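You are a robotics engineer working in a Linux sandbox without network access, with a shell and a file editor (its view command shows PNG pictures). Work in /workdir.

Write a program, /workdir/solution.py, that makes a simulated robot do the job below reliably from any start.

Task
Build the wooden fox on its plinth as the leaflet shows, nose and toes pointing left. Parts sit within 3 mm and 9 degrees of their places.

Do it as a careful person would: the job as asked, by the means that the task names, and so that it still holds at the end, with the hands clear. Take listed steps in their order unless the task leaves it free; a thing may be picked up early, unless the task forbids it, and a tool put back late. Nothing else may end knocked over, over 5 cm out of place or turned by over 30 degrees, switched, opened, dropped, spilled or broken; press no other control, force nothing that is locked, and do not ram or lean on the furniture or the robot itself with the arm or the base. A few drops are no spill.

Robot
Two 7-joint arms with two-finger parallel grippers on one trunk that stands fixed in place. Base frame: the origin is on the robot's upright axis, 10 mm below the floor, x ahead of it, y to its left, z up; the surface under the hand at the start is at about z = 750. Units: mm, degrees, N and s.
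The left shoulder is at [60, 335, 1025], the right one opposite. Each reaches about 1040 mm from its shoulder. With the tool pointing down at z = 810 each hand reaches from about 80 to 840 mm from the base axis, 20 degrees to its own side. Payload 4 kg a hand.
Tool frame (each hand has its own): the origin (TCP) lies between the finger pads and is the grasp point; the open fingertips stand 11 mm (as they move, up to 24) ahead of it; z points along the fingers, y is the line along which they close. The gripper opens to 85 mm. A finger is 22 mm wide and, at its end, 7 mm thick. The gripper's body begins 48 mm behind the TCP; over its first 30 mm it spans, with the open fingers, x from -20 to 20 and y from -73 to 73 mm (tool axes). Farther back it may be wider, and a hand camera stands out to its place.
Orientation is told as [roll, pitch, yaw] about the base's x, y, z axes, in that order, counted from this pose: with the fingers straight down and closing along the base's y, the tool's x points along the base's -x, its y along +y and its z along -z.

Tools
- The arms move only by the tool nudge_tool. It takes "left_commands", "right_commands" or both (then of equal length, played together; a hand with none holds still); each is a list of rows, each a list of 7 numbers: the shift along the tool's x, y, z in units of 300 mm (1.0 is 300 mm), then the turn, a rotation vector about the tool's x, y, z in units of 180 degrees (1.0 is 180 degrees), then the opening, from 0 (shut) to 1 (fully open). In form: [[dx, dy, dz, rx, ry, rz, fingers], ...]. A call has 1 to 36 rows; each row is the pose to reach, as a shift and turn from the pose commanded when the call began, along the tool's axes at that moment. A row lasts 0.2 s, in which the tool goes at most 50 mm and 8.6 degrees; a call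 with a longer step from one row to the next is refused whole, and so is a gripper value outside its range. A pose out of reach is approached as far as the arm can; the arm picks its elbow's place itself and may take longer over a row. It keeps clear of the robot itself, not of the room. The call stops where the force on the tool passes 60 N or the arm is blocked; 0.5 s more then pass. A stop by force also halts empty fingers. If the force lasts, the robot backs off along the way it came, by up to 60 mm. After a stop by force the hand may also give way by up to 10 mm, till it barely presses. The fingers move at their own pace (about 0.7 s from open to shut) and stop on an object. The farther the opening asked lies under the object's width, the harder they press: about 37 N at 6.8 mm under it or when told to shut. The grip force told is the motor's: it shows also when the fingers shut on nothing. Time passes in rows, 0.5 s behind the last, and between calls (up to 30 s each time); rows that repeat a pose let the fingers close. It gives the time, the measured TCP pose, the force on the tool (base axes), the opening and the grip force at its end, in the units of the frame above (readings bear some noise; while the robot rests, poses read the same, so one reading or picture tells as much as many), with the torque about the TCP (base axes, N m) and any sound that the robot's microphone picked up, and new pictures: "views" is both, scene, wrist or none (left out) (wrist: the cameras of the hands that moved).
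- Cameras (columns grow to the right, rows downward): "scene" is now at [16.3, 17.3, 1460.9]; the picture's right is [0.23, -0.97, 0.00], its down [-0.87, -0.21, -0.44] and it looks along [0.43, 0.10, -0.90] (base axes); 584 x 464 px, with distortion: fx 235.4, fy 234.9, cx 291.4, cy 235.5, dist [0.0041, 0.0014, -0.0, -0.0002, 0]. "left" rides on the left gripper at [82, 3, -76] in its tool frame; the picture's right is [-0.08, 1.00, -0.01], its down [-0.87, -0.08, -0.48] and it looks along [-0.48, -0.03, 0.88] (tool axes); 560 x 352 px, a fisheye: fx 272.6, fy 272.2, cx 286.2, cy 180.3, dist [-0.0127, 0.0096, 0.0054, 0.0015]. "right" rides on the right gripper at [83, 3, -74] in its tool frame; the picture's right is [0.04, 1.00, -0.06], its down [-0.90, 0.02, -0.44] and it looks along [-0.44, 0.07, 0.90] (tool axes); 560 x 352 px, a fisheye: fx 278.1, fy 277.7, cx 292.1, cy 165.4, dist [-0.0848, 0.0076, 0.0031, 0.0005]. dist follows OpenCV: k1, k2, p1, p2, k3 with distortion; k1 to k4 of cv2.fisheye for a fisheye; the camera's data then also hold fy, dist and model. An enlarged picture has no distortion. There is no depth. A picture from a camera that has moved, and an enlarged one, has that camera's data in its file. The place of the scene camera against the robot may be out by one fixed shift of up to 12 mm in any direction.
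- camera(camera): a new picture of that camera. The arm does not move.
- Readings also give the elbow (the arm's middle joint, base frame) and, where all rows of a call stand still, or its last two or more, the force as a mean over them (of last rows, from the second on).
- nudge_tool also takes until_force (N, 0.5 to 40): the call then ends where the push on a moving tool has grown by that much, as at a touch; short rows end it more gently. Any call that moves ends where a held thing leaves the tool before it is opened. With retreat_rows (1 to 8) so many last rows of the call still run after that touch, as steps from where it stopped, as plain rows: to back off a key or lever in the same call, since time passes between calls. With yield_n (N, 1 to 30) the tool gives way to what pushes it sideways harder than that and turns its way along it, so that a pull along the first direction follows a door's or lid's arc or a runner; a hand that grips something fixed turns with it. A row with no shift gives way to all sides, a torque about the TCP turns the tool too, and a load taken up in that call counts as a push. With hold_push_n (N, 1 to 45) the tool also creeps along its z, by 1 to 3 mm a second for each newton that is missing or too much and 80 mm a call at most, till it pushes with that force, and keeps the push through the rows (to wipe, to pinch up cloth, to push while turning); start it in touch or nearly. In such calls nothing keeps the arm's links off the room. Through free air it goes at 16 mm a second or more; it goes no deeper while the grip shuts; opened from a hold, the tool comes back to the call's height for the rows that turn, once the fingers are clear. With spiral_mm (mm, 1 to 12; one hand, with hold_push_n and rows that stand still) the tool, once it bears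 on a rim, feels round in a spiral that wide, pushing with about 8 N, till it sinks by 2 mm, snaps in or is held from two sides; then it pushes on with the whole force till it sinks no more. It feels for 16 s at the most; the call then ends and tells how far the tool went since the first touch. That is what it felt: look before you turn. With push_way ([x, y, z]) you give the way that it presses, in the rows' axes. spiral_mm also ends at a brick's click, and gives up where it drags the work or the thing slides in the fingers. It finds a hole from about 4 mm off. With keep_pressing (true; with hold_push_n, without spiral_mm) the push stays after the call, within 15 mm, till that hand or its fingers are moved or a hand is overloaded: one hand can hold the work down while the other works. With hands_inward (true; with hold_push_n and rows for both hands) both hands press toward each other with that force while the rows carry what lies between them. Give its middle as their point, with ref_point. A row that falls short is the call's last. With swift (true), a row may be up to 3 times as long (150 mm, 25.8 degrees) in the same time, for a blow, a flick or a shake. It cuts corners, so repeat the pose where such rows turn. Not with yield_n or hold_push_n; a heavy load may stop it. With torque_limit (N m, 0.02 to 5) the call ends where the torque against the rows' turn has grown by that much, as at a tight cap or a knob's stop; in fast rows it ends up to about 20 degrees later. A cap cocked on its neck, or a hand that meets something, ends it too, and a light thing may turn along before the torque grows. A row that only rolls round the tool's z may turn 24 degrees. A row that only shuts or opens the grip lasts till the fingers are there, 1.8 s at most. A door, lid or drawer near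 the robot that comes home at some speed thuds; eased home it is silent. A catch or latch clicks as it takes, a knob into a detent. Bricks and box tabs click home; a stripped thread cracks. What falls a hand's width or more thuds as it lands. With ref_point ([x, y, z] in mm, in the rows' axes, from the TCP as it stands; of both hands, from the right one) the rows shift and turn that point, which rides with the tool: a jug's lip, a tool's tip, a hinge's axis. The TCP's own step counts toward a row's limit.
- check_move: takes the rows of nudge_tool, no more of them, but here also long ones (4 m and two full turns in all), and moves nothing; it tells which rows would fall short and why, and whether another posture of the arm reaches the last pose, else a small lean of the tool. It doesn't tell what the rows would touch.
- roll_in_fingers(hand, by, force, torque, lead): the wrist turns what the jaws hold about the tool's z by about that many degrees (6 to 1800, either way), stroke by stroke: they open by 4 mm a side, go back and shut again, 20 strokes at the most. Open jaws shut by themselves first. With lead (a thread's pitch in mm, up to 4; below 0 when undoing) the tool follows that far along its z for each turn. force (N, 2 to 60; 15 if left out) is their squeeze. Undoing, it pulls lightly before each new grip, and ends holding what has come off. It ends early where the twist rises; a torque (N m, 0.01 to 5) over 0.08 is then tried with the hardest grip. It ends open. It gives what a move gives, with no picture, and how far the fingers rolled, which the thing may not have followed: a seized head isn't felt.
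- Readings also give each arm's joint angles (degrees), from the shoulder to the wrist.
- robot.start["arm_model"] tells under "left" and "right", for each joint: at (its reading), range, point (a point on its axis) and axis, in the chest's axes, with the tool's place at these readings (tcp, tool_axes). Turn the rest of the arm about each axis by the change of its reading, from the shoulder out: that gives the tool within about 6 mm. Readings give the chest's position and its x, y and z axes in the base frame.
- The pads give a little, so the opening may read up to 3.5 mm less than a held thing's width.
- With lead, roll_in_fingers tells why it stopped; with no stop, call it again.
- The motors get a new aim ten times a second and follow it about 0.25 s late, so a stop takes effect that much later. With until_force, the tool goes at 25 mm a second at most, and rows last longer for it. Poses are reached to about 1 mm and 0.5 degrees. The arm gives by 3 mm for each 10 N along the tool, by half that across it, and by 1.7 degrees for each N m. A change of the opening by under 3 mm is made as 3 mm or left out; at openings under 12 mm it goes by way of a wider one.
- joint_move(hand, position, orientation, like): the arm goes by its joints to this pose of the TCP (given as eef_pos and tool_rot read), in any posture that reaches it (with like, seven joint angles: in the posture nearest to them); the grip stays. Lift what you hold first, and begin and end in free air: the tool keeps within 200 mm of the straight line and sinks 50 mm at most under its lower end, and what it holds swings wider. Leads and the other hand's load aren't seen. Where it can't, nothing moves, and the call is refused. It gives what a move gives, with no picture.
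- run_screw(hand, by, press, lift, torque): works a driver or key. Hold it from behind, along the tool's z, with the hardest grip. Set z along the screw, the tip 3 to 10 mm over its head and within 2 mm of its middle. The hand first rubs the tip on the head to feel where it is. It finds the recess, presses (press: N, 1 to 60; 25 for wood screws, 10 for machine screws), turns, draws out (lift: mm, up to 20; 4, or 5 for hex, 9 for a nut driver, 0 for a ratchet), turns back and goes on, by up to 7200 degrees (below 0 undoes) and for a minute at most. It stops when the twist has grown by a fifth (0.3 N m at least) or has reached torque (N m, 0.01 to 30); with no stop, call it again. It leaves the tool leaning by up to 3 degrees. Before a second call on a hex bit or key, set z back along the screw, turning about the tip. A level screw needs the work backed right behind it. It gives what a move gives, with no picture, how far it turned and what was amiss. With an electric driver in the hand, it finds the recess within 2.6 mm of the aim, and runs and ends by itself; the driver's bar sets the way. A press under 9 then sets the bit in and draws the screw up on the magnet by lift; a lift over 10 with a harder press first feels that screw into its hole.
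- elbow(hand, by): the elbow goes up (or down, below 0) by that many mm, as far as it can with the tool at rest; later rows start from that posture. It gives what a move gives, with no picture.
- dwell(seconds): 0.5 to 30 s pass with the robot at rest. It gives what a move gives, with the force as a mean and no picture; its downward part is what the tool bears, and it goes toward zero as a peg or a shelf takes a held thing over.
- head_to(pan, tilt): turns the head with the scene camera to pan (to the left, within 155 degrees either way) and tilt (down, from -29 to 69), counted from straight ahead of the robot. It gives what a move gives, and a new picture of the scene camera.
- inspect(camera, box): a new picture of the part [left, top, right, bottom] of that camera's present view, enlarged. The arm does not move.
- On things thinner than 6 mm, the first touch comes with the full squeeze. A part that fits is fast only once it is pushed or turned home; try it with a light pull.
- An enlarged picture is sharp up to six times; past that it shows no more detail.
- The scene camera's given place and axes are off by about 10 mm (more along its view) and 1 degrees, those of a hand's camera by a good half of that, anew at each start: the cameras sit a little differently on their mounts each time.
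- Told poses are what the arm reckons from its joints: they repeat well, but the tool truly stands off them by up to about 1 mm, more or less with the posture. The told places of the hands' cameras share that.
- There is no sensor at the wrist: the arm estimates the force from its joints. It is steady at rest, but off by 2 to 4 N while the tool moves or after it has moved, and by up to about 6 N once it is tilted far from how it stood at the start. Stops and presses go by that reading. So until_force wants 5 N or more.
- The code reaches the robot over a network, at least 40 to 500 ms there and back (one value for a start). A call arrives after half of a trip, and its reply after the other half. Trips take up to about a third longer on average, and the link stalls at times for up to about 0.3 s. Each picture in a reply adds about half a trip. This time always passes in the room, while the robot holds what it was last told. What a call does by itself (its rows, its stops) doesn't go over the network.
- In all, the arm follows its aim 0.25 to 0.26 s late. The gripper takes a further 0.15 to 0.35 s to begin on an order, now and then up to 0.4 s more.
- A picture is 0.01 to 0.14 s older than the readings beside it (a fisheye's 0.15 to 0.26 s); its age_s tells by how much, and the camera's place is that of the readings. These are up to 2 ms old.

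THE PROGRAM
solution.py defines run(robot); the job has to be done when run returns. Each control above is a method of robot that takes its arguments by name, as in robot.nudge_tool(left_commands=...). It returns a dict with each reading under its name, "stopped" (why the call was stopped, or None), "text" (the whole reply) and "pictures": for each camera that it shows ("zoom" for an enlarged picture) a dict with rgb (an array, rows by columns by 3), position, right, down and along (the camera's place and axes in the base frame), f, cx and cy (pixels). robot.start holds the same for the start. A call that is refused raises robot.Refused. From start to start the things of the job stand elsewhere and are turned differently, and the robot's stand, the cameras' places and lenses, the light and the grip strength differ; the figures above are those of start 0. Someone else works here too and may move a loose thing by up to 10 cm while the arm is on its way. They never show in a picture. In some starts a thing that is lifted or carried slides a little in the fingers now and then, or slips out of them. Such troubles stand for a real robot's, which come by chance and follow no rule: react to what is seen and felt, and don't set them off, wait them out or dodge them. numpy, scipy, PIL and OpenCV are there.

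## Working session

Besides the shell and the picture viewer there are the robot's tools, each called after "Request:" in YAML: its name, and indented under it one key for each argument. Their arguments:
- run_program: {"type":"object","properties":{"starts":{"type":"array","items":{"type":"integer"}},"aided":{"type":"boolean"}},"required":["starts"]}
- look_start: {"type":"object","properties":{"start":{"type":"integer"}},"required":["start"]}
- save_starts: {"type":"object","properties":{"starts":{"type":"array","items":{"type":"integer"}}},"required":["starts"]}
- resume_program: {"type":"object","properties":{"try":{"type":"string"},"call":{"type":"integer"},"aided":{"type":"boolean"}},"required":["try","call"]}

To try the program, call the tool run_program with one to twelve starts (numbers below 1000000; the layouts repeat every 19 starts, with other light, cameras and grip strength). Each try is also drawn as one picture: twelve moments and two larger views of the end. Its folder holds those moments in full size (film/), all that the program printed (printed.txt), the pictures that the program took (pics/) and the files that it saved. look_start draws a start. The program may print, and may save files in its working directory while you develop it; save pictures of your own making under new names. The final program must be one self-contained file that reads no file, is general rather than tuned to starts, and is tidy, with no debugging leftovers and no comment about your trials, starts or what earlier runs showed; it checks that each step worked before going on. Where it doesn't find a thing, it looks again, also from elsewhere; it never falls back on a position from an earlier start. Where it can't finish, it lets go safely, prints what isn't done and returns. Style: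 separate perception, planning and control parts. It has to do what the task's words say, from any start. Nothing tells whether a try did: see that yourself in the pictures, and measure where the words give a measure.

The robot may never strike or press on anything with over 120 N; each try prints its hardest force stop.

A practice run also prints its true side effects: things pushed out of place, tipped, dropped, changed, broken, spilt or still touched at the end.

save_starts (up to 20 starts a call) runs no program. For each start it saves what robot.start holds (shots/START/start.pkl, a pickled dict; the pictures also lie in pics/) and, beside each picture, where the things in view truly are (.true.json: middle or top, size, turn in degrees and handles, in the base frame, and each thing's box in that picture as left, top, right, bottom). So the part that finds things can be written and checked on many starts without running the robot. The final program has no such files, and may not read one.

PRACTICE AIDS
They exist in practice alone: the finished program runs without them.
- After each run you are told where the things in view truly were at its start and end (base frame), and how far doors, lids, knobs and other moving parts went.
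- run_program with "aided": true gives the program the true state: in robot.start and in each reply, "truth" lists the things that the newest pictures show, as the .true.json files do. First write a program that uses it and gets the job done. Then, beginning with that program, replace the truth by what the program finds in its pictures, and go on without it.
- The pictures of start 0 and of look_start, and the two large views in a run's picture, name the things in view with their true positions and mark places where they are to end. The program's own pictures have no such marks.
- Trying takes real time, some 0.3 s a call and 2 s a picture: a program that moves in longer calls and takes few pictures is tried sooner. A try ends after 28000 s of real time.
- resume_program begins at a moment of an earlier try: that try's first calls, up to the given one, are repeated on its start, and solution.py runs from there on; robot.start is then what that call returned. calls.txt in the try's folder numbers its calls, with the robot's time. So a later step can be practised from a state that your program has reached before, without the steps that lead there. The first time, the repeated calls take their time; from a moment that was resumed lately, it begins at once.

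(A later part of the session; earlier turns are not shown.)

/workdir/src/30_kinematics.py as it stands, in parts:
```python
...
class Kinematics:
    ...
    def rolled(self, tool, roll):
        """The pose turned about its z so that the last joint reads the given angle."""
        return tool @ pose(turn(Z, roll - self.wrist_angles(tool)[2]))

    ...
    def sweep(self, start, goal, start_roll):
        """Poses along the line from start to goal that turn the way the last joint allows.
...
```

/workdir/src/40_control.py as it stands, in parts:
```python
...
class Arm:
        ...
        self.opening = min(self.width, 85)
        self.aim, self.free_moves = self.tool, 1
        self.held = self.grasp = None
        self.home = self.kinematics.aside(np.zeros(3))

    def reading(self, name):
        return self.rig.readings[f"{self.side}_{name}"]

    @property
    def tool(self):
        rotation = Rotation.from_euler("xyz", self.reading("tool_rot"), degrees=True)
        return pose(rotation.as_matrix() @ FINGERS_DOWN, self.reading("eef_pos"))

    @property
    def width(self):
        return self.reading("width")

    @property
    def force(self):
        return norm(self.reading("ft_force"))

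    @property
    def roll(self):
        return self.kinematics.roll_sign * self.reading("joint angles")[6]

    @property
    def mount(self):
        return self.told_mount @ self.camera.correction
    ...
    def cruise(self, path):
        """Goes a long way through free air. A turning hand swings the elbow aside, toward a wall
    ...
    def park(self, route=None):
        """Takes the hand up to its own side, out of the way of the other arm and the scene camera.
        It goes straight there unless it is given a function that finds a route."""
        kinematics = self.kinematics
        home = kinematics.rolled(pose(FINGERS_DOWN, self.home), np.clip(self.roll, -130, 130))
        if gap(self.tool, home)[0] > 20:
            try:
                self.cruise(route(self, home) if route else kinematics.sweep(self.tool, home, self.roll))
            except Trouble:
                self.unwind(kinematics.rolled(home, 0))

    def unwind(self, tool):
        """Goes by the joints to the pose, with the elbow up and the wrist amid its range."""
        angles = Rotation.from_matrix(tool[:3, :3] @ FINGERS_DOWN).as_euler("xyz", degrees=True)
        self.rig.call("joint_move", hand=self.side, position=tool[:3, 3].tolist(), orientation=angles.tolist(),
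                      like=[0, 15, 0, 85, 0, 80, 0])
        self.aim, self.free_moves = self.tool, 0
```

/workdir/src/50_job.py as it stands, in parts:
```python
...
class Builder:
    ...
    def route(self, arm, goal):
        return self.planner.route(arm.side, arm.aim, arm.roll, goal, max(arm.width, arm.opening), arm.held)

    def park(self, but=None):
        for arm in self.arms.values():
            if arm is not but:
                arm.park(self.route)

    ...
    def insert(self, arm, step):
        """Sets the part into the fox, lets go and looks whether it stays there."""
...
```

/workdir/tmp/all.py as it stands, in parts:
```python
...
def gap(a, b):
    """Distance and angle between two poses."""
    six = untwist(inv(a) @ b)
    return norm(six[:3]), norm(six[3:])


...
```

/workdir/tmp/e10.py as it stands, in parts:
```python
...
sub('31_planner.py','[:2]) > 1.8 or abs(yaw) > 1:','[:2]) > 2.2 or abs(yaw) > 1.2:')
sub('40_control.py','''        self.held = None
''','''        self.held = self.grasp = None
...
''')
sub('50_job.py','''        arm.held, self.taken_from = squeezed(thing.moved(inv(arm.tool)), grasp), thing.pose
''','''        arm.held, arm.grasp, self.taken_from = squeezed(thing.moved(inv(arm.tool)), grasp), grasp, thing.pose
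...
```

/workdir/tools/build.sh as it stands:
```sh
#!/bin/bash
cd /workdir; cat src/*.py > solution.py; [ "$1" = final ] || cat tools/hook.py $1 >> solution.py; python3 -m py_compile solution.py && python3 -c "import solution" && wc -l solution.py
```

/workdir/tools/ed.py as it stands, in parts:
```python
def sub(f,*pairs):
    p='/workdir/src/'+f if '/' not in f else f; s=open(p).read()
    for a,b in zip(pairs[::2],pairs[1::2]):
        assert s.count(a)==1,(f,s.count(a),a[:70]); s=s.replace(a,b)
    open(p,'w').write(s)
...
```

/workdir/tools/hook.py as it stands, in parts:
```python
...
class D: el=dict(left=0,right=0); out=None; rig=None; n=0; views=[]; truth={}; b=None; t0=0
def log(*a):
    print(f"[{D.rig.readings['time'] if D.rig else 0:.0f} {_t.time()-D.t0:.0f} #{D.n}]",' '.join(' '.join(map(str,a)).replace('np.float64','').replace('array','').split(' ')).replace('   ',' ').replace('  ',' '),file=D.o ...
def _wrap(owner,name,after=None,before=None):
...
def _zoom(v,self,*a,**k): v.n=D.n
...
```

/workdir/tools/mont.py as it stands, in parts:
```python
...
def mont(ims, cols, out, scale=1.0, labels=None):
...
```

View /workdir/runs/023_start500007/film.png

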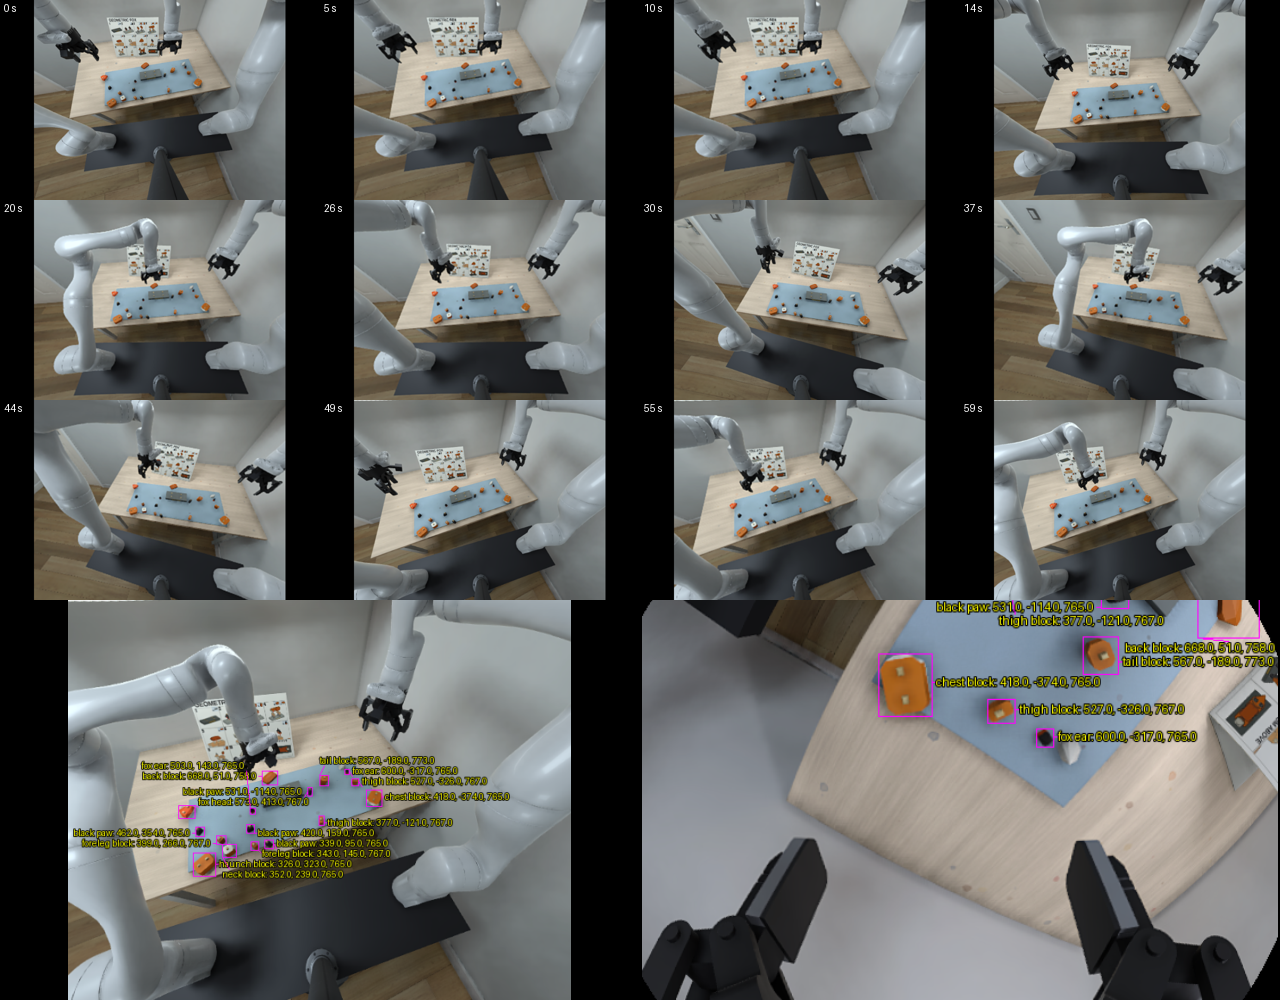

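```bash
cd /workdir && cat tools/hook.py tools/lg.sh; grep -n "fell short" runs/022_start40005/*.txt | cut -c1-200; tools/build.sh
```

```text
# ---------------- dev hook ----------------
import time as _t, pickle as _pk, traceback as _tb, os as _os
np.set_printoptions(precision=2,suppress=True,linewidth=220)
class D: el=dict(left=0,right=0); out=None; rig=None; n=0; views=[]; truth={}; b=None; t0=0
def log(*a):
    print(f"[{D.rig.readings['time'] if D.rig else 0:.0f} {_t.time()-D.t0:.0f} #{D.n}]",' '.join(' '.join(map(str,a)).replace('np.float64','').replace('array','').split(' ')).replace('   ',' ').replace('  ',' '),file=D.out,flush=True)
def _wrap(owner,name,after=None,before=None):
    f=getattr(owner,name) if owner else globals()[name]
    def g(*a,**k):
        if before: before(*a,**k)
        r=f(*a,**k)
        if after: after(r,*a,**k)
        return r
    if owner: setattr(owner,name,g)
    else: globals()[name]=g
def _draw(view,things,tag,others=()):
    im=np.ascontiguousarray((255*(view.rgb[...,::-1].clip(0,255)/255)**0.7).astype(np.uint8))
    for t in things:
        o=Outline(view,t,in_the_way(view.covers+solids_of([x for x in others if x is not t]),t,view.eye))
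        for q in o.pixels: cv2.circle(im,(int(q[0]*8),int(q[1]*8)),8,(0,255,0),-1,cv2.LINE_AA,3)
        if len(o.pixels): cv2.putText(im,f'{t.shape.name} {t.match:.2f}',(int(o.pixels[:,0].min()),max(30,int(o.pixels[:,1].min())-4)),0,0.55,(255,0,255),2)
    cv2.imwrite(f'o{view.n:04d}_{tag}.jpg',im)
def _call(r,self,control,**k):
    D.rig=self; D.n+=1
    for t in r.get('truth') or []: pass
    if r.get('truth') is not None: D.truth=r['truth']
    D.text=r['text']
    if 'right_elbow' in r:
        if control=='elbow': log('   elbow',k['hand'],D.el[k['hand']],'->',r[k['hand']+'_elbow'])
        D.el={s:r[s+'_elbow'] for s in ('left','right')}
    if r.get('stopped') and 'as much as was asked' not in r['stopped']: log('   stopped:',r['stopped'][:200])
    snd=[l for l in r['text'].splitlines() if 'sound' in l.lower() or 'heard' in l.lower()]
    if snd: log('   sound',snd)
_wrap(Rig,'call',_call)
def _zoom(v,self,*a,**k): v.n=D.n
_wrap(Rig,'zoom',_zoom)
def _s(t): return f"{t.shape.name}@{t.pose[:3,3].round(1)} yaw {np.degrees(np.arctan2(t.pose[1,0],t.pose[0,0])):.1f} tilt {t.tilt:.1f} m{t.edges:.2f} p{t.paint:.2f} s{t.seen:.2f}" if t else 'None'
def _th(t): return t and (t.shape.name,t.shape.scale,t.pose,t.covariance,t.edges,t.paint,t.seen)
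def _keep(kind,view,**k):
    c=view.camera
    with open('views.pkl','ab') as f: _pk.dump(dict(kind=kind,n=view.n,cam=(c.name,c.correction,c.board_warmth,c.table_warmth,c.board_value),covers=[(s.corners,s.planes) for s in view.covers],told=view.told,focal=view.focal,middle=view.middle,png=cv2.imencode('.png',view.raw)[1],truth=D.truth,**k),f)
def _vinit(r,self,picture,*a,**k): self.raw=picture['rgb']; self.n=D.n
_wrap(View,'__init__',_vinit)
def _sp(r,view,guess,riders=()): log('plinth',view.camera.name,_s(r)); _draw(view,[r] if r else guess,'plinth'); _keep('plinth',view,guess=[_th(g) for g in guess],riders=[_th(g) for g in riders],result=_th(r))
_wrap(None,'sight_plinth',_sp)
_wrap(None,'calibrate',lambda r,s,t:t and log('cal',_s(r),round(r.shape.scale,4),'res',round(D.res,2),list(t.values()),[untwist(c.correction) for c in {v.camera:0 for v,_ in s}]))
def _loc(r,view,exp,others=(),*a,**k):
    log('  locate',_s(r),'miss',r and untwist(inv(exp.pose)@r.pose)); _draw(view,[r or exp],'loc_'+exp.shape.name+('' if r else '_FAIL'),others)
    _keep('locate',view,guess=_th(exp),result=_th(r),others=[_th(o) for o in others],args=(a,k))
_wrap(None,'locate',_loc)
def _parts(r,self,view):
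    log(' parts',view.camera.name,'; '.join(_s(t) for t in r)); _draw(view,r,'find',r+self.world.fixed)
    b=self.bench
    _keep('find',view,result=[_th(t) for t in r],built=[_th(t) for t in self.world.built.values()],hints=[_th(t) for t in self.world.loose],bench={**b.__dict__,'plinth':_th(b.plinth)})
_wrap(Builder,'parts_in',_parts)
_wrap(Builder,'survey',lambda r,self:log('SURVEY',len(self.world.loose),sorted(t.shape.name for t in self.world.loose)))
_wrap(Builder,'attempt',before=lambda self,*a:(setattr(D,'b',self),log('STEP',self.open_steps[0].name,self.open_steps[0].position[:2])))
_wrap(Builder,'review',before=lambda self:log('REVIEW'))
_wrap(Planner,'next_move',lambda p,*a:log(' plan',p and (p.side,_s(p.thing),untwist(p.grasp.tool@pose(FINGERS_DOWN)).round(),round(p.grasp.width,1),round(p.opening),None if p.place is None else untwist(p.place).round())))
_wrap(Arm,'set_fingers',lambda r,self,o:log('  fingers',round(o,1),self.width,self.reading('gripper_force'),'F',self.reading('ft_force')))
def _fol(r,self,path,**k):
    e=(self.tool-path[-1])[:3,3]; q=np.round(self.reading('joint angles')).astype(int)
    if 'until_force' in k: log('  feel','STOP' if r else '',e,'F',self.reading('ft_force'),'q',q)
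    elif k.get('step')==4.5: log('  ROCK',e,self.reading('ft_force'))
    elif k.get('free') and (r or norm(e)>2): log('  FOLLOW',self.side,r and r[:60],e,self.tool[:3,3],q,self.reading('ft_force'),'' if r else D.text[:D.text.find('time')][:300])
_wrap(Arm,'follow',_fol)
_wrap(World,'build_in',lambda r,self,t,step:log(' BUILT',step.name,untwist(inv(self.drawn(step).pose)@t.pose)))
_wrap(World,'follow',lambda r,self,*a:D.pl is not self.bench.plinth and log('  SLIDE',(self.bench.plinth.centre-D.pl.centre).round(1)),before=lambda self,*a:setattr(D,'pl',self.bench.plinth))
_wrap(None,'least_squares',lambda r,*a,**k:setattr(D,'res',abs(r.fun).mean()))
_wrap(Trouble,'__init__',lambda r,self,*a:log('TROUBLE',*a))
_run=run
def run(robot):
    D.out=open('out.txt','w'); D.t0=_t.time(); D.n=0; D.rig=None
    import builtins; globals()['print']=lambda *a,**k: builtins.print(*a,**k) if 'file' in k or a[0]=='built' else None
    try: _run(robot)
    except Exception: log(_tb.format_exc()); print('built','EXC',_tb.format_exc()[-200:])
    try:
        b=D.b; o=b.overview; c=b.bench.plinth.centre
        cv2.imwrite('endfox.png',b.rig.zoom(o.camera,o.frame,np.vstack([t.surroundings(10) for t in b.world.fixed])).raw[...,::-1])
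        cv2.imwrite('leaflet.png',b.rig.zoom(o.camera,o.frame,c+block((230,380),(-260,160),(0,120))).raw[...,::-1])
    except Exception: pass
    log('END'); D.b and _pk.dump(dict(plinth=_th(D.b.bench.plinth),built=[(s.name,s.position,_th(t)) for s,t in D.b.world.built.items()]),open('end.pkl','wb')); print('built',D.b and len(D.b.world.built),'t',D.rig.readings['time'],'wall',round(_t.time()-D.t0))
_wrap(Arm,'push_home',lambda r,self,t:log('  PUSH',r,(self.tool-t)[:3,3],self.reading('ft_force')))
#!/bin/bash
awk -F'#' -v a=$2 -v b=$3 '{split($2,x,"]"); if (x[1]>=a&&x[1]<=b) print}' /workdir/runs/$1/out.txt | grep -v "parts scene" | cut -c1-${W:-200}
runs/022_start40005/out.txt:224:[458 488 #319] TROUBLE the left arm did not get through: it fell short
runs/022_start40005/out.txt:255:[529 554 #363] TROUBLE the left arm did not get through: it fell short
2109 solution.py
```

Request:
run_program:
  starts: [500007]

```text
start 500007: the program ran to its end; ended at 60 s after 35 calls; force stops 0; side effects: none; picture: runs/024_start500007/film.png
truly, at the start (base frame, mm): black paw middle [462.0, 354.0, 765.0], turned -37.0 degrees; black paw middle [339.0, 95.0, 765.0], turned 47.0 degrees; black paw middle [420.0, 159.0, 765.0], turned -71.0 degrees; black paw middle [531.0, -114.0, 765.0], turned -29.0 degrees; foreleg block middle [399.0, 266.0, 767.0], turned 132.0 degrees; foreleg block middle [343.0, 145.0, 767.0], turned 40.0 degrees; thigh block middle [527.0, -326.0, 767.0], turned -111.0 degrees; thigh block middle [377.0, -121.0, 767.0], turned 169.0 degrees; chest block middle [418.0, -374.0, 765.0], turned -43.0 degrees; haunch block middle [326.0, 323.0, 765.0], turned -57.0 degrees; back block middle [668.0, 51.0, 758.0],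 turned 129.0 degrees; neck block middle [352.0, 239.0, 765.0], turned -158.0 degrees; fox head middle [573.0, 413.0, 767.0], turned -118.0 degrees; fox ear middle [503.0, 143.0, 765.0], turned 32.0 degrees; fox ear middle [600.0, -317.0, 765.0], turned -102.0 degrees; tail block middle [567.0, -189.0, 773.0], turned -112.0 degrees
truly, at the end (base frame, mm): black paw middle [462.0, 354.0, 765.0], turned -37.0 degrees; black paw middle [339.0, 95.0, 765.0], turned 47.0 degrees; black paw middle [420.0, 159.0, 765.0], turned -71.0 degrees; black paw middle [531.0, -114.0, 765.0], turned -29.0 degrees; foreleg block middle [399.0, 266.0, 767.0], turned 132.0 degrees; foreleg block middle [343.0, 145.0, 767.0], turned 40.0 degrees; thigh block middle [527.0, -326.0, 767.0], turned -111.0 degrees; thigh block middle [377.0, -121.0, 767.0], turned 169.0 degrees; chest block middle [418.0, -374.0, 765.0], turned -43.0 degrees; haunch block middle [326.0, 323.0, 765.0], turned -57.0 degrees; back block middle [668.0, 51.0, 758.0], turned 129.0 degrees; neck block middle [352.0, 239.0, 765.0], turned -158.0 degrees; fox head middle [573.0, 413.0, 767.0], turned -118.0 degrees; fox ear middle [503.0, 143.0, 765.0], turned 32.0 degrees; fox ear middle [600.0, -317.0, 765.0], turned -102.0 degrees; tail block middle [567.0, -189.0, 773.0], turned -112.0 degrees
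built None t 59.9 wall 33
```

```bash
cd /workdir && cut -c1-500 runs/024_start500007/out.txt; echo; W=420 tools/lg.sh 022_start40005 312 322;echo; W=420 tools/lg.sh 022_start40005 357 365; grep -h "FOLLOW" runs/02[12]*/out.txt | wc -l
```

```text
[4 3 #3]  elbow left 0 -> [138.0, 388.2, 1434.1]
[6 4 #5]  elbow left [160.1, 384.0, 1430.1] -> [159.0, 383.1, 1431.1]
[9 5 #7]  elbow left [167.1, 384.9, 1427.8] -> [167.1, 384.9, 1427.8]
[10 6 #8]  elbow right [291.0, -319.0, 1375.9] -> [281.9, -305.0, 1381.1]
[16 9 #11]  elbow left [167.0, 386.1, 1427.9] -> [167.0, 386.1, 1427.9]
[19 11 #12]  FOLLOW left None [-8.04 64.97 23.59] [512.4 50.1 979.5] [175 -59 91 75 60 97 88] [-2.4, 0.5, 1.4] 
[20 11 #13]  FOLLOW left None [-6.84 63.77 23.19] [513.6 48.9 979.1] [176 -59 91 74 60 97 88] [-1.7, 1.7, 0.4] 
[20 11 #13] TROUBLE the left arm did not get through: it fell short
[21 12 #14]  elbow left [419.0, 346.1, 1244.1] -> [408.1, 344.9, 1261.0]
[26 14 #16]  elbow left [303.0, 480.1, 1334.0] -> [206.2, 345.1, 1420.0]
[29 16 #18]  elbow left [167.1, 374.9, 1430.0] -> [167.1, 374.9, 1430.0]
[32 18 #20]  elbow left [167.1, 374.9, 1430.0] -> [167.1, 374.9, 1430.0]
[36 20 #22]  elbow left [286.9, 359.9, 1377.9] -> [264.1, 330.1, 1392.8]
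[39 21 #23]  FOLLOW left None [-8.58 64.85 23.69] [516. 50.4 979.6] [176 -59 92 74 59 96 81] [-1.2, 1.2, -0.8] 
[40 22 #24]  FOLLOW left None [-8.58 64.85 23.59] [516. 50.4 979.5] [176 -59 92 74 59 96 81] [-1.2, 1.2, -0.8] 
[40 22 #24] TROUBLE the left arm did not get through: it fell short
[41 22 #25]  elbow left [415.9, 346.0, 1247.9] -> [415.9, 346.0, 1247.9]
[46 25 #27]  elbow left [316.0, 487.0, 1319.0] -> [214.8, 362.9, 1414.9]
[49 26 #29]  elbow left [167.0, 378.0, 1429.0] -> [167.0, 378.0, 1429.0]
[52 28 #31]  elbow left [167.0, 378.0, 1429.0] -> [167.0, 378.0, 1429.0]
[56 30 #33]  elbow left [281.0, 355.1, 1382.0] -> [268.1, 339.2, 1391.0]
[59 32 #34]  FOLLOW left None [-6.03 61.73 22.59] [510.9 48.8 978.5] [176 -59 91 75 60 97 80] [-0.5, 2.1, 2.3] 
[60 33 #35]  FOLLOW left None [-6.03 61.73 22.59] [510.9 48.8 978.5] [176 -59 91 75 60 97 80] [-0.7, 2.1, 2.4] 
[60 33 #35] TROUBLE the left arm did not get through: it fell short
[60 33 #35] TROUBLE the plinth was not found
[60 33 #35] END

[443 471 #312]  fingers 0 57.1 27.8 F [-0.8, -1.3, 1.3]
[455 485 #318]  FOLLOW left None [-13.73 7.75 -1.53] [ 533. -207.8 875.1] [ 44 67 -25 27 23 85 -117] [-1.2, -1.0, -1.1] 
[458 488 #319]  FOLLOW left None [-9.13 4.95 -1.13] [ 537.6 -210.6 875.5] [ 39 76 -81 23 77 95 -132] [-1.3, -0.4, 0.2] 
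[458 488 #319] TROUBLE the left arm did not get through: it fell short
[458 488 #319] STEP haunch (80, 0)
[459 489 #320]  elbow left [383.0, 81.0, 1129.0] -> [383.0, 80.8, 1130.1]
[464 494 #322]  elbow left [405.9, 113.8, 1128.9] -> [311.1, 65.0, 1233.9]

[528 554 #362]  FOLLOW left None [-17.72 11.05 -2.56] [ 529.2 -202.6 873.4] [ 62 71 70 33 -64 92 -87] [0.1, -1.4, 0.3] 
[529 554 #363]  FOLLOW left None [-17.72 11.05 -2.16] [ 529.2 -202.6 873.8] [ 62 71 70 33 -64 92 -87] [-0.1, -1.5, 0.2] 
[529 554 #363] TROUBLE the left arm did not get through: it fell short
[529 554 #363] STEP haunch (80, 0)
36
```

Request:
save_starts:
  starts: [500007]

```text
shots/500007: start.pkl, pics/000_scene.true.json, pics/000_right.true.json, pics/000_left.true.json
```

```bash
cd /workdir && python3 - <<'E'
import pickle,glob,numpy as np
for f in sorted(glob.glob('shots/*/start.pkl'),key=lambda s:int(s.split('/')[1])):
    s=pickle.load(open(f,'rb'))
    print(f.split('/')[1],np.round(s['left_joint angles']).astype(int),np.round(s['left_eef_pos']),np.round(s['right_joint angles']).astype(int),np.round(s['right_eef_pos']))
print(s['arm_model']['left'])
E
grep -h "FOLLOW" runs/02[12]*/out.txt | cut -c1-170
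```

```text
0 [  0  34 -40  76  21  78 141] [ 525.  140. 1005.] [-38  30 -75  83  28  88 145] [ 467. -278. 1079.]
1 [ -1  28 -33  76  15  80 149] [ 514.  174. 1037.] [-32  31 -69  85  29  84 143] [ 479. -257. 1048.]
2 [ -2  18 -37  87  11  78 144] [ 434.  152. 1052.] [-36  38 -79  90  38  83 135] [ 475. -264. 1018.]
3 [  48   13   59   90  -12   83 -168] [ 442.  316. 1083.] [  2  21 -38  84  13  80 140] [ 442. -129. 1053.]
4 [-12  28 -46  81  20  79 146] [ 505.  202. 1028.] [-17  34 -58  81  29  81 138] [ 508. -192. 1018.]
5 [ 21  23 -18  78   7  80 141] [ 453.   78. 1046.] [  35   32   66   82  -30   84 -149] [ 527. -360. 1031.]
6 [ 10  35 -29  69  16  80 142] [ 535.   98. 1010.] [-47  28 -80  85  28  89 148] [ 448. -309. 1089.]
7 [ 35  18 -12  85   4  78 134] [ 375.   35. 1051.] [-49  37 -89  93  38  87 138] [ 446. -311. 1042.]
8 [  1  33 -36  76  19  77 142] [ 526.  139. 1004.] [ -6  17 -40  83  11  84 145] [ 430. -164. 1088.]
9 [  3  18 -34  80  10  85 144] [ 438.  141. 1090.] [-13  13 -42  86   8  84 151] [ 414. -200. 1097.]
10 [ 18  42 -38  49  24  95 134] [ 543.   23. 1060.] [  -4   26   41   77  -17   82 -136] [ 479. -559. 1047.]
11 [ 15  19 -21  78   7  84 145] [ 445.  114. 1081.] [-40  22 -60  94  20  76 156] [ 449. -307. 1031.]
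12 [-29  33 -71  79  31  90 140] [ 489.  240. 1074.] [-11  32 -50  78  24  81 142] [ 512. -182. 1029.]
13 [ 15  21 -24  73   8  88 142] [ 449.   98. 1097.] [-35  41 -76  87  40  83 138] [ 505. -279. 1001.]
14 [ -1  31 -36  79  18  76 144] [ 520.  156. 1000.] [-22  34 -62  83  30  81 139] [ 500. -212. 1021.]
15 [-19  30 -50  90  24  72 145] [493. 228. 988.] [  8  21 -31  80  10  82 142] [ 445. -117. 1067.]
16 [-28  33 -63  91  30  75 140] [486. 244. 993.] [ 12  21 -27  79  10  82 142] [ 447. -107. 1068.]
17 [-36  26 -67  85  24  84 149] [ 467.  278. 1068.] [  7  22 -34  80  12  82 139] [ 446. -111. 1062.]
18 [ 13  26 -30  81  13  77 136] [ 453.   78. 1024.] [-38  46 -78  81  45  88 142] [ 536. -326. 1003.]
19 [  1  19 -36  80  11  84 143] [ 438.  140. 1087.] [-46  39 -88  93  39  87 136] [ 452. -303. 1033.]
20 [-28  34 -70  83  31  85 139] [ 490.  237. 1045.] [-12  32 -50  80  24  79 142] [ 510. -187. 1016.]
26 [  7  34 -32  69  18  82 142] [ 532.  111. 1022.] [  38   26   65   87  -24   82 -152] [ 494. -363. 1042.]
30 [  3  21 -37  83  13  80 140] [ 443.  124. 1057.] [-36  39 -78  92  38  81 134] [ 476. -263. 1000.]
38 [ 19  24 -20  79   8  79 140] [ 452.   78. 1042.] [-32  30 -68  84  28  84 143] [ 480. -256. 1052.]
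49 [ 10  33 -28  68  15  82 144] [ 533.  105. 1027.] [  37   33   67   88  -30   79 -148] [ 516. -357. 1005.]
1000 [-29  35 -69  87  33  81 138] [ 489.  240. 1017.] [-18  27 -49  85  21  77 148] [ 494. -227. 1025.]
100007 [ 30  40  -9  42   6  98 144] [ 544.    9. 1083.] [  32   22   67   82  -20   88 -147] [ 469. -417. 1095.]
500007 [128 -44  74  90  43 101 131] [ 442.  317. 1083.] [  4  34 -34  75  19  77 142] [ 529. -125.  996.]
{'at': [127.53, -44.42, 74.1, 90.49, 43.27, 100.69, 130.66], 'range': [[-175.0, 175.0], [-126.0, 126.0], [-175.0, 175.0], [2.0, 145.0], [-175.0, 175.0], [-117.0, 117.0], [-175.0, 175.0]], 'point': [[60.0, 330.0, -128.4], [64.3, 326.7, 0.0], [159.0, 439.6, 150.3], [244.7, 554.0, 304.8], [374.0, 396.1, 347.8], [441.6, 317.0, 367.4], [441.6, 316.9, 200.0]], 'axis': [[0.0, 0.0, -1.0], [0.793, -0.6092, 0.0], [0.4264, 0.5551, 0.7142], [0.6357, 0.3777, -0.6732], [0.6397, -0.7459, 0.1856], [0.759, 0.6511, 0.0006], [0.0005, 0.0003, -1.0]], 'slides': [False, False, False, False, False, False, False], 'tcp': [441.6, 317.0, 57.9], 'tool_axes': [[-1.0, 0.0006, -0.0005], [0.0006, 1.0, 0.0003], [0.0005, 0.0003, -1.0]]}
[42 46 #27]  FOLLOW left None [3.33 0.18 1.4 ] [ 475.2 335.2 1081.2] [ 46 24 72 85 -23 88 -67] [0.0, -0.2, -0.2] 
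[719 816 #481]  FOLLOW right None [ 1.11 -0.83 1.8 ] [618.1 28.4 913.7] [ 30 58 -11 38 9 85 59] [-0.4, 0.9, -0.1] 
[720 818 #482]  FOLLOW right None [-1.59 0.37 -1.8 ] [615.4 29.6 910.1] [ 30 57 -10 40 9 83 59] [-0.5, 0.3, -0.1] 
[854 976 #576]  FOLLOW right None [ 0.53 -1.86 0.5 ] [628.2 -84.3 897.8] [ 17 51 -16 56 13 75 65] [-1.7, 0.8, -1.9] 
[366 465 #261]  FOLLOW right None [ 1.2 -1.16 1.6 ] [680.9 63. 856.8] [28 71 -4 20 -5 85 63] [-0.1, 0.5, -0.1] 
[367 466 #262]  FOLLOW right None [-1.7 1.54 -1.8 ] [678. 65.7 853.4] [28 70 -4 22 -5 84 64] [0.5, 0.2, 0.2] 
[738 921 #530]  FOLLOW right stopped in row 4 (right hand): the held thing left the tool; [ 22.82 -107.5 -55.03] [688.3 -99.3 844.6] [ 20 57 11 54 -20 68 75] [-0.3, -0.1,
[236 301 #128]  FOLLOW left stopped in row 6 (left hand): the held thing left the tool; [ 0.7 -0.45 0.16] [436.5 -56.6 841.3] [ 44 43 -3 83 3 54 -102] [-0.1, 0.4, 0.0] 
[705 769 #395]  FOLLOW right stopped in row 6 (right hand): the held thing left the tool; [ 0.1 0.39 -0.04] [384.5 68.1 827.4] [ 49 41 -2 90 1 49 -117] [1.5, 0.6, -0.6] 
[438 505 #248]  FOLLOW right None [-1.58 1.25 -0.1 ] [573.6 -25.7 857.2] [ 39 48 17 69 -14 64 73] [0.1, 0.1, -0.6] 
[741 884 #419]  FOLLOW right None [1.1 1.72 0.06] [ 478.3 -296.8 1069.7] [ -9 16 -18 84 5 80 127] [-1.2, -0.4, -2.0] 
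[369 475 #255]  FOLLOW right stopped in row 6 (right hand): the held thing left the tool; [ 0.29 -0.76 -0.18] [ 573.2 -227.4 841.6] [ 12 41 2 87 -2 53 -111] [1.0, -0.9, -
[609 734 #432]  FOLLOW left stopped in row 5 (left hand): the held thing left the tool; [ 57.91 217.64 -31.14] [637.6 177.2 851.5] [ 29 51 29 69 -24 66 -108] [-0.2, 0.0, 
[660 789 #464]  FOLLOW left None [ 0.43 2.11 -0.27] [633.8 155.6 878.1] [ 29 49 26 66 -20 70 23] [1.5, 0.2, -1.7] 
[3585 4285 #1825]  FOLLOW left None [-0.43 -1.71 -1.08] [582.5 59.8 928.3] [ 35 44 16 64 -12 74 56] [-1.9, -0.4, -0.5] 
[72 78 #47]  FOLLOW right None [0.22 1.78 2.12] [654.1 104.2 812. ] [ 46 77 65 26 -63 88 -106] [0.1, 0.3, 0.9] 
[73 79 #48]  FOLLOW right None [ 0.22 -1.32 -2.38] [654.1 101.1 807.5] [ 46 77 65 25 -62 88 -106] [-0.8, 0.1, -1.6] 
[155 207 #103]  FOLLOW left None [-0.72 -1.73 0.8 ] [594. 16.9 837.5] [ 33 52 6 63 -6 64 -113] [-1.3, -0.2, 1.7] 
[156 207 #104]  FOLLOW left None [ 1.08 1.57 -0.7 ] [595.8 20.2 836. ] [ 33 53 7 62 -6 65 -113] [-1.1, 0.7, 0.1] 
[455 485 #318]  FOLLOW left None [-13.73 7.75 -1.53] [ 533. -207.8 875.1] [ 44 67 -25 27 23 85 -117] [-1.2, -1.0, -1.1] 
[458 488 #319]  FOLLOW left None [-9.13 4.95 -1.13] [ 537.6 -210.6 875.5] [ 39 76 -81 23 77 95 -132] [-1.3, -0.4, 0.2] 
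[528 554 #362]  FOLLOW left None [-17.72 11.05 -2.56] [ 529.2 -202.6 873.4] [ 62 71 70 33 -64 92 -87] [0.1, -1.4, 0.3] 
[529 554 #363]  FOLLOW left None [-17.72 11.05 -2.16] [ 529.2 -202.6 873.8] [ 62 71 70 33 -64 92 -87] [-0.1, -1.5, 0.2] 
[592 611 #402]  FOLLOW left None [-1.44 1.49 -0.92] [ 545.5 -212. 874.1] [ 57 72 64 22 -60 93 -118] [0.3, 0.0, 1.0] 
[524 533 #303]  FOLLOW right stopped in row 5 (right hand): the held thing left the tool; [0.84 0.22 0.25] [ 498.1 -178.9 850.7] [ 35 35 24 100 -17 49 -35] [-0.2, -0.2, 0
[1021 1069 #583]  FOLLOW right stopped in row 5 (right hand): the held thing left the tool; [0.3 0.97 6.91] [269.4 8.3 805.6] [62 45 10 92 -9 66 2] [-0.3, -0.1, -0.6] 
[1138 1179 #648]  FOLLOW left None [ -0.32 -0.44 140.99] [273.8 58.4 935.6] [ 54 54 79 134 -68 117 -175] [-3.5, 2.6, -2.3] 
[47 39 #26]  FOLLOW left None [-0.93 -0.89 1.6 ] [ 470.8 334.1 1081.5] [ 43 19 61 86 -17 85 -67] [-0.8, -1.0, 0.2] 
[84 94 #49]  FOLLOW right None [-1.27 -0.48 -2. ] [ 466.1 -335.3 1077.7] [ 49 23 74 87 -22 86 -72] [0.0, 0.7, 0.9] 
[92 76 #53]  FOLLOW right None [1.9 1.1 0.6] [ 473.9 -333.9 1080.6] [ 27 16 38 85 -10 83 -96] [-0.6, 2.4, 0.3] 
[796 816 #431]  FOLLOW left stopped in row 7 (left hand): the held thing left the tool; [ 0.04 -0.11 0.24] [409.7 394.2 835.2] [ 1 28 28 121 -36 44 102] [-1.5, 1.0, -0.2]
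[84 70 #50]  FOLLOW right None [-1.17 1.32 1.4 ] [ 466. -333.2 1081.1] [ 53 31 88 87 -30 92 -74] [-2.1, 0.6, -2.1] 
[217 262 #136]  FOLLOW left stopped in row 3 (left hand): the held thing left the tool; [-0.38 -0.46 -0.56] [594.5 23.7 842.5] [ 44 54 32 64 -28 69 -61] [0.7, 0.9, 0.1] 
[440 473 #279]  FOLLOW right stopped in row 11 (right hand): the held thing left the tool [ 0.97 -0.08 0.38] [682.8 22.9 856. ] [24 66 -8 32 -2 79 66] [-2.2, 0.7, -1.1] 
[696 713 #436]  FOLLOW left stopped in row 9 (left hand): the held thing left the tool; [-80.56 205.74 -45.84] [582. 286.2 837.1] [ 11 42 16 88 -22 53 -74] [0.7, 1.3, -0.
[464 513 #325]  FOLLOW right stopped in row 8 (right hand): the held thing left the tool; [ -78.52 -203.94 -55.18] [ 477.1 -220.2 834. ] [ 11 34 4 104 -15 46 122] [1.7, 0
```

```bash
cd /workdir && cat tools/ed.py && python3 - <<'E'
import sys; sys.path.insert(0,'tools')
from ed import *
sub('40_control.py','''    @property
    def mount(self):''','''    @property
    def wound_up(self):
        """Whether shoulder or wrist stand the other way round, so that a joint soon meets its limit."""
        angles = self.reading("joint angles")
        return abs(angles[0]) > 100 or angles[5] < 0

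    @property
    def parked(self):
        return norm(self.tool[:3, 3] - self.home) < 20 and not self.wound_up

    @property
    def mount(self):''',
'''        if gap(self.tool, home)[0] > 20:
            try:
                self.cruise(route(self, home) if route else kinematics.sweep(self.tool, home, self.roll))
            except Trouble:
                self.unwind(kinematics.rolled(home, 0))
''','''        if not self.parked:
            with suppress(Trouble):
                self.cruise(route(self, home) if route else kinematics.sweep(self.tool, home, self.roll))
        if not self.parked:
            self.unwind(kinematics.rolled(home, 0))
''')
sub('50_job.py','''            if arm is not but:
                arm.park(self.route)''','''            if arm is not but or (arm.wound_up and not arm.held):
                arm.park(self.route)''')
E
grep -n "wound_up\|parked" src/*.py
cat > tmp/hook_setup.py <<'E'
_wrap(Arm,'unwind',lambda r,self,t:log('UNWIND',self.side,self.reading('joint angles'),self.reading('elbow'),self.tool[:3,3],D.text[:200]),before=lambda self,t:log('before unwind',self.reading('joint angles'),self.reading('elbow')))
E
tools/build.sh tmp/hook_setup.py
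```

```text
def sub(f,*pairs):
    p='/workdir/src/'+f if '/' not in f else f; s=open(p).read()
    for a,b in zip(pairs[::2],pairs[1::2]):
        assert s.count(a)==1,(f,s.count(a),a[:70]); s=s.replace(a,b)
    open(p,'w').write(s)
def between(f,a,b,new):
    p='/workdir/src/'+f; s=open(p).read(); assert s.count(a)==1,(f,a); i=s.index(a); j=s.index(b,i+1) if b else len(s)
    open(p,'w').write(s[:i]+new+s[j:])
src/40_control.py:65:    def wound_up(self):
src/40_control.py:71:    def parked(self):
src/40_control.py:72:        return norm(self.tool[:3, 3] - self.home) < 20 and not self.wound_up
src/40_control.py:189:        if not self.parked:
src/40_control.py:192:        if not self.parked:
src/50_job.py:81:            if arm is not but or (arm.wound_up and not arm.held):
2120 solution.py
```

Request:
run_program:
  starts: [500007]

```text
start 500007: the program ran to its end; ended at 1004 s after 581 calls; force stops 0; side effects: none; picture: runs/026_start500007/film.png
truly, at the start (base frame, mm): black paw middle [462.0, 354.0, 765.0], turned -37.0 degrees; black paw middle [339.0, 95.0, 765.0], turned 47.0 degrees; black paw middle [420.0, 159.0, 765.0], turned -71.0 degrees; black paw middle [531.0, -114.0, 765.0], turned -29.0 degrees; foreleg block middle [399.0, 266.0, 767.0], turned 132.0 degrees; foreleg block middle [343.0, 145.0, 767.0], turned 40.0 degrees; thigh block middle [527.0, -326.0, 767.0], turned -111.0 degrees; thigh block middle [377.0, -121.0, 767.0], turned 169.0 degrees; chest block middle [418.0, -374.0, 765.0], turned -43.0 degrees; haunch block middle [326.0, 323.0, 765.0], turned -57.0 degrees; back block middle [668.0, 51.0, 758.0], turned 129.0 degrees; neck block middle [352.0, 239.0, 765.0], turned -158.0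 degrees; fox head middle [573.0, 413.0, 767.0], turned -118.0 degrees; fox ear middle [503.0, 143.0, 765.0], turned 32.0 degrees; fox ear middle [600.0, -317.0, 765.0], turned -102.0 degrees; tail block middle [567.0, -189.0, 773.0], turned -112.0 degrees
truly, at the end (base frame, mm): black paw middle [568.0, 58.0, 785.0], turned -85.0 degrees; black paw middle [538.0, -26.0, 785.0], turned -85.0 degrees; black paw middle [532.0, 55.0, 785.0], turned -85.0 degrees; black paw middle [575.0, -23.0, 785.0], turned -85.0 degrees; foreleg block middle [532.0, 51.0, 811.0], turned -85.0 degrees; foreleg block middle [569.0, 53.0, 811.0], turned -85.0 degrees; thigh block middle [575.0, -25.0, 811.0], turned -85.0 degrees; thigh block middle [539.0, -28.0, 811.0], turned -85.0 degrees; chest block middle [551.0, 45.0, 838.0], turned -85.0 degrees; haunch block middle [557.0, -23.0, 838.0], turned -85.0 degrees; back block middle [554.0, 9.0, 855.0], turned 95.0 degrees; neck block middle [550.0, 64.0, 862.0], turned -85.0 degrees; fox head middle [549.0, 80.0, 888.0], turned -85.0 degrees; fox ear middle [537.0, 65.0, 915.0], turned 95.0 degrees; fox ear middle [563.0, 68.0, 915.0], turned -85.0 degrees; tail block middle [559.0, -45.0, 870.0], turned -85.0 degrees
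built 17 t 1002.8 wall 998
```

```bash
cd /workdir && ls -d runs/02[3-6]*; ls -la runs/025* 2>/dev/null | head; grep -n "unwind\|UNWIND\|TROUBLE\|sound\|stopped" runs/026_start500007/out.txt | cut -c1-330; grep -n "def park" -A12 src/40_control.py
```

```text
runs/023_start500000
runs/023_start500001
runs/023_start500002
runs/023_start500003
runs/023_start500005
runs/023_start500007
runs/023_start500008
runs/023_start500009
runs/023_start500011
runs/023_start500013
runs/023_start500014
runs/023_start500016
runs/024_start500007
runs/026_start500007
4:[9 5 #7] before unwind [145.0, -17.1, 135.5, 85.1, 12.1, 82.5, 120.5] [167.1, 384.9, 1427.8]
5:[16 9 #8] UNWIND left [0.6, 14.1, 0.3, 83.9, 0.0, 82.0, -0.3] [162.9, 333.8, 1432.8] [ 474.3 326.2 1079.6] time: 16.3
212:[480 446 #284]  stopped: stopped in row 6 (left hand): the held thing left the tool; the commanded pose is now the measured one
213:[480 446 #284]  FOLLOW left stopped in row 6 (left hand): the held thing left the tool; [ 0.2 0.03 -0.27] [446.9 -99.7 850.3] [ 63 48 30 74 -24 64 -66] [-2.0, 2.3, -0.9] 
214:[480 446 #284] TROUBLE the left arm did not get through: stopped in row 6 (left hand): the held thing left the tool; the commanded pose is now the measured one
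71:    def parked(self):
72-        return norm(self.tool[:3, 3] - self.home) < 20 and not self.wound_up
73-
74-    @property
75-    def mount(self):
76-        return self.told_mount @ self.camera.correction
77-
78-    @property
79-    def solids(self):
80-        return [solid.at(self.tool) for solid in hand_solids(round(self.width + 1))]
81-
82-    @property
83-    def holding(self):
--
184:    def park(self, route=None):
185-        """Takes the hand up to its own side, out of the way of the other arm and the scene camera.
186-        It goes straight there unless it is given a function that finds a route."""
187-        kinematics = self.kinematics
188-        home = kinematics.rolled(pose(FINGERS_DOWN, self.home), np.clip(self.roll, -130, 130))
189-        if not self.parked:
190-            with suppress(Trouble):
191-                self.cruise(route(self, home) if route else kinematics.sweep(self.tool, home, self.roll))
192-        if not self.parked:
193-            self.unwind(kinematics.rolled(home, 0))
194-
195-    def unwind(self, tool):
196-        """Goes by the joints to the pose, with the elbow up and the wrist amid its range."""
```

```bash
cd /workdir && ls runs/023_start500000/film; ls runs/023_start500000/pics | tail -12; cat tools/mont.py
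```

```text
00_0s.png
01_30s.png
02_68s.png
03_108s.png
04_156s.png
05_224s.png
06_279s.png
07_386s.png
08_529s.png
09_655s.png
10_769s.png
11_865s.png
618_zoom.json
618_zoom.png
621_zoom.json
621_zoom.png
623_zoom.json
623_zoom.png
626_zoom.json
626_zoom.png
628_zoom.json
628_zoom.png
630_zoom.json
630_zoom.png
import sys, cv2, numpy as np
def mont(ims, cols, out, scale=1.0, labels=None):
    ims=[cv2.imread(i) if isinstance(i,str) else i for i in ims]
    ims=[cv2.resize(i,None,fx=scale,fy=scale,interpolation=cv2.INTER_AREA if scale<1 else cv2.INTER_CUBIC) for i in ims]
    h=max(i.shape[0] for i in ims); w=max(i.shape[1] for i in ims)
    rows=(len(ims)+cols-1)//cols
    M=np.zeros((rows*h,cols*w,3),np.uint8)
    for k,i in enumerate(ims):
        i=i.copy()
        if labels: cv2.putText(i,str(labels[k]),(3,14),cv2.FONT_HERSHEY_SIMPLEX,0.45,(0,255,255),1)
        M[(k//cols)*h:(k//cols)*h+i.shape[0],(k%cols)*w:(k%cols)*w+i.shape[1]]=i
    cv2.imwrite(out,M)
if __name__=='__main__':
    out=sys.argv[1]; cols=int(sys.argv[2]); sc=float(sys.argv[3]); fs=sys.argv[4:]
    mont(fs,cols,out,sc,[f.split('/')[-1][:-4] for f in fs])
```

```bash
cd /workdir && cat > tools/ends.py <<'E'
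import sys,glob,cv2,numpy as np
sys.path.insert(0,'tools')
from mont import mont
ims=[];lab=[]
for d in sys.argv[2:]:
    z=sorted(glob.glob(d+'/pics/*_zoom.png'),key=lambda f:int(f.split('/')[-1].split('_')[0]))
    if not z: continue
    im=cv2.imread(z[-1]); s=330/max(im.shape[:2]); ims.append(cv2.resize(im,None,fx=s,fy=s,interpolation=cv2.INTER_AREA)); lab.append(d.split('start')[-1])
mont(ims,4,sys.argv[1],1.0,lab)
E
python3 tools/ends.py tmp/ends023.png runs/023* runs/026*; python3 -c "
import cv2;print(cv2.imread('/workdir/runs/023_start500000/film/11_865s.png').shape)"
```

```text
(400, 640, 3)
```

View /workdir/tmp/ends023.png

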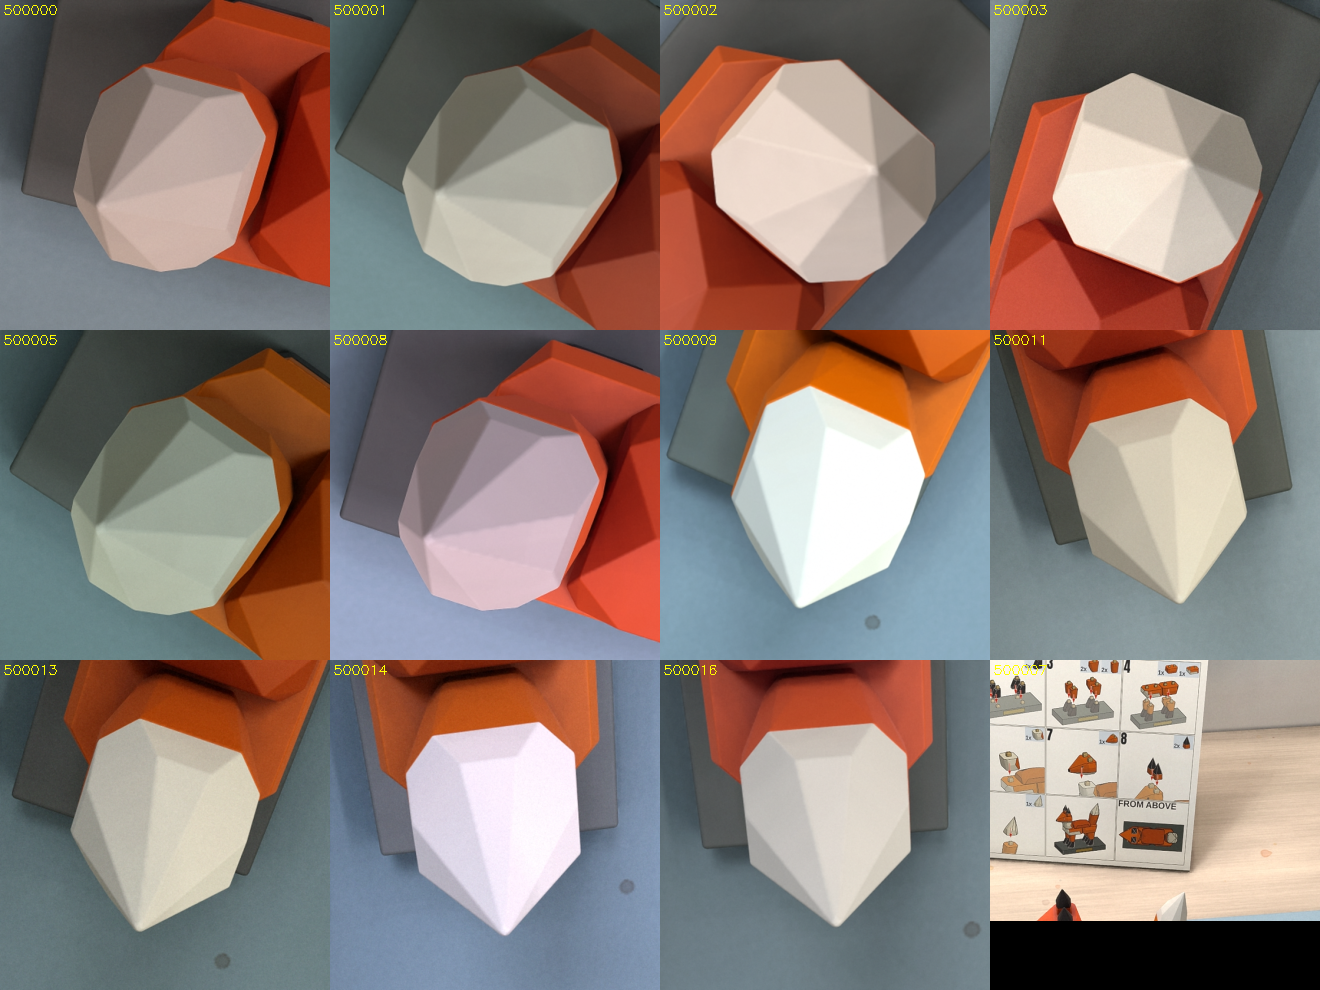

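Request:
save_starts:
  starts: [600000,600001,600002,600003,600004,600005,600006,600007,600008,600009,600010,600011,600012,600013,600014,600015,600016,600017,600018,600019]

```text
shots/600000: start.pkl, pics/000_scene.true.json, pics/000_right.true.json, pics/000_left.true.json
shots/600001: start.pkl, pics/000_scene.true.json, pics/000_right.true.json, pics/000_left.true.json
shots/600002: start.pkl, pics/000_scene.true.json, pics/000_right.true.json, pics/000_left.true.json
shots/600003: start.pkl, pics/000_scene.true.json, pics/000_right.true.json, pics/000_left.true.json
shots/600004: start.pkl, pics/000_scene.true.json, pics/000_right.true.json, pics/000_left.true.json
shots/600005: start.pkl, pics/000_scene.true.json, pics/000_right.true.json, pics/000_left.true.json
shots/600006: start.pkl, pics/000_scene.true.json, pics/000_right.true.json, pics/000_left.true.json
shots/600007: start.pkl, pics/000_scene.true.json, pics/000_right.true.json, pics/000_left.true.json
shots/600008: start.pkl, pics/000_scene.true.json, pics/000_right.true.json, pics/000_left.true.json
shots/600009: start.pkl, pics/000_scene.true.json, pics/000_right.true.json, pics/000_left.true.json
shots/600010: start.pkl, pics/000_scene.true.json, pics/000_right.true.json, pics/000_left.true.json
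shots/600011: start.pkl, pics/000_scene.true.json, pics/000_right.true.json, pics/000_left.true.json
shots/600012: start.pkl, pics/000_scene.true.json, pics/000_right.true.json, pics/000_left.true.json
shots/600013: start.pkl, pics/000_scene.true.json, pics/000_right.true.json, pics/000_left.true.json
shots/600014: start.pkl, pics/000_scene.true.json, pics/000_right.true.json, pics/000_left.true.json
shots/600015: start.pkl, pics/000_scene.true.json, pics/000_right.true.json, pics/000_left.true.json
shots/600016: start.pkl, pics/000_scene.true.json, pics/000_right.true.json, pics/000_left.true.json
shots/600017: start.pkl, pics/000_scene.true.json, pics/000_right.true.json, pics/000_left.true.json
shots/600018: start.pkl, pics/000_scene.true.json, pics/000_right.true.json, pics/000_left.true.json
shots/600019: start.pkl, pics/000_scene.true.json, pics/000_right.true.json, pics/000_left.true.json
```

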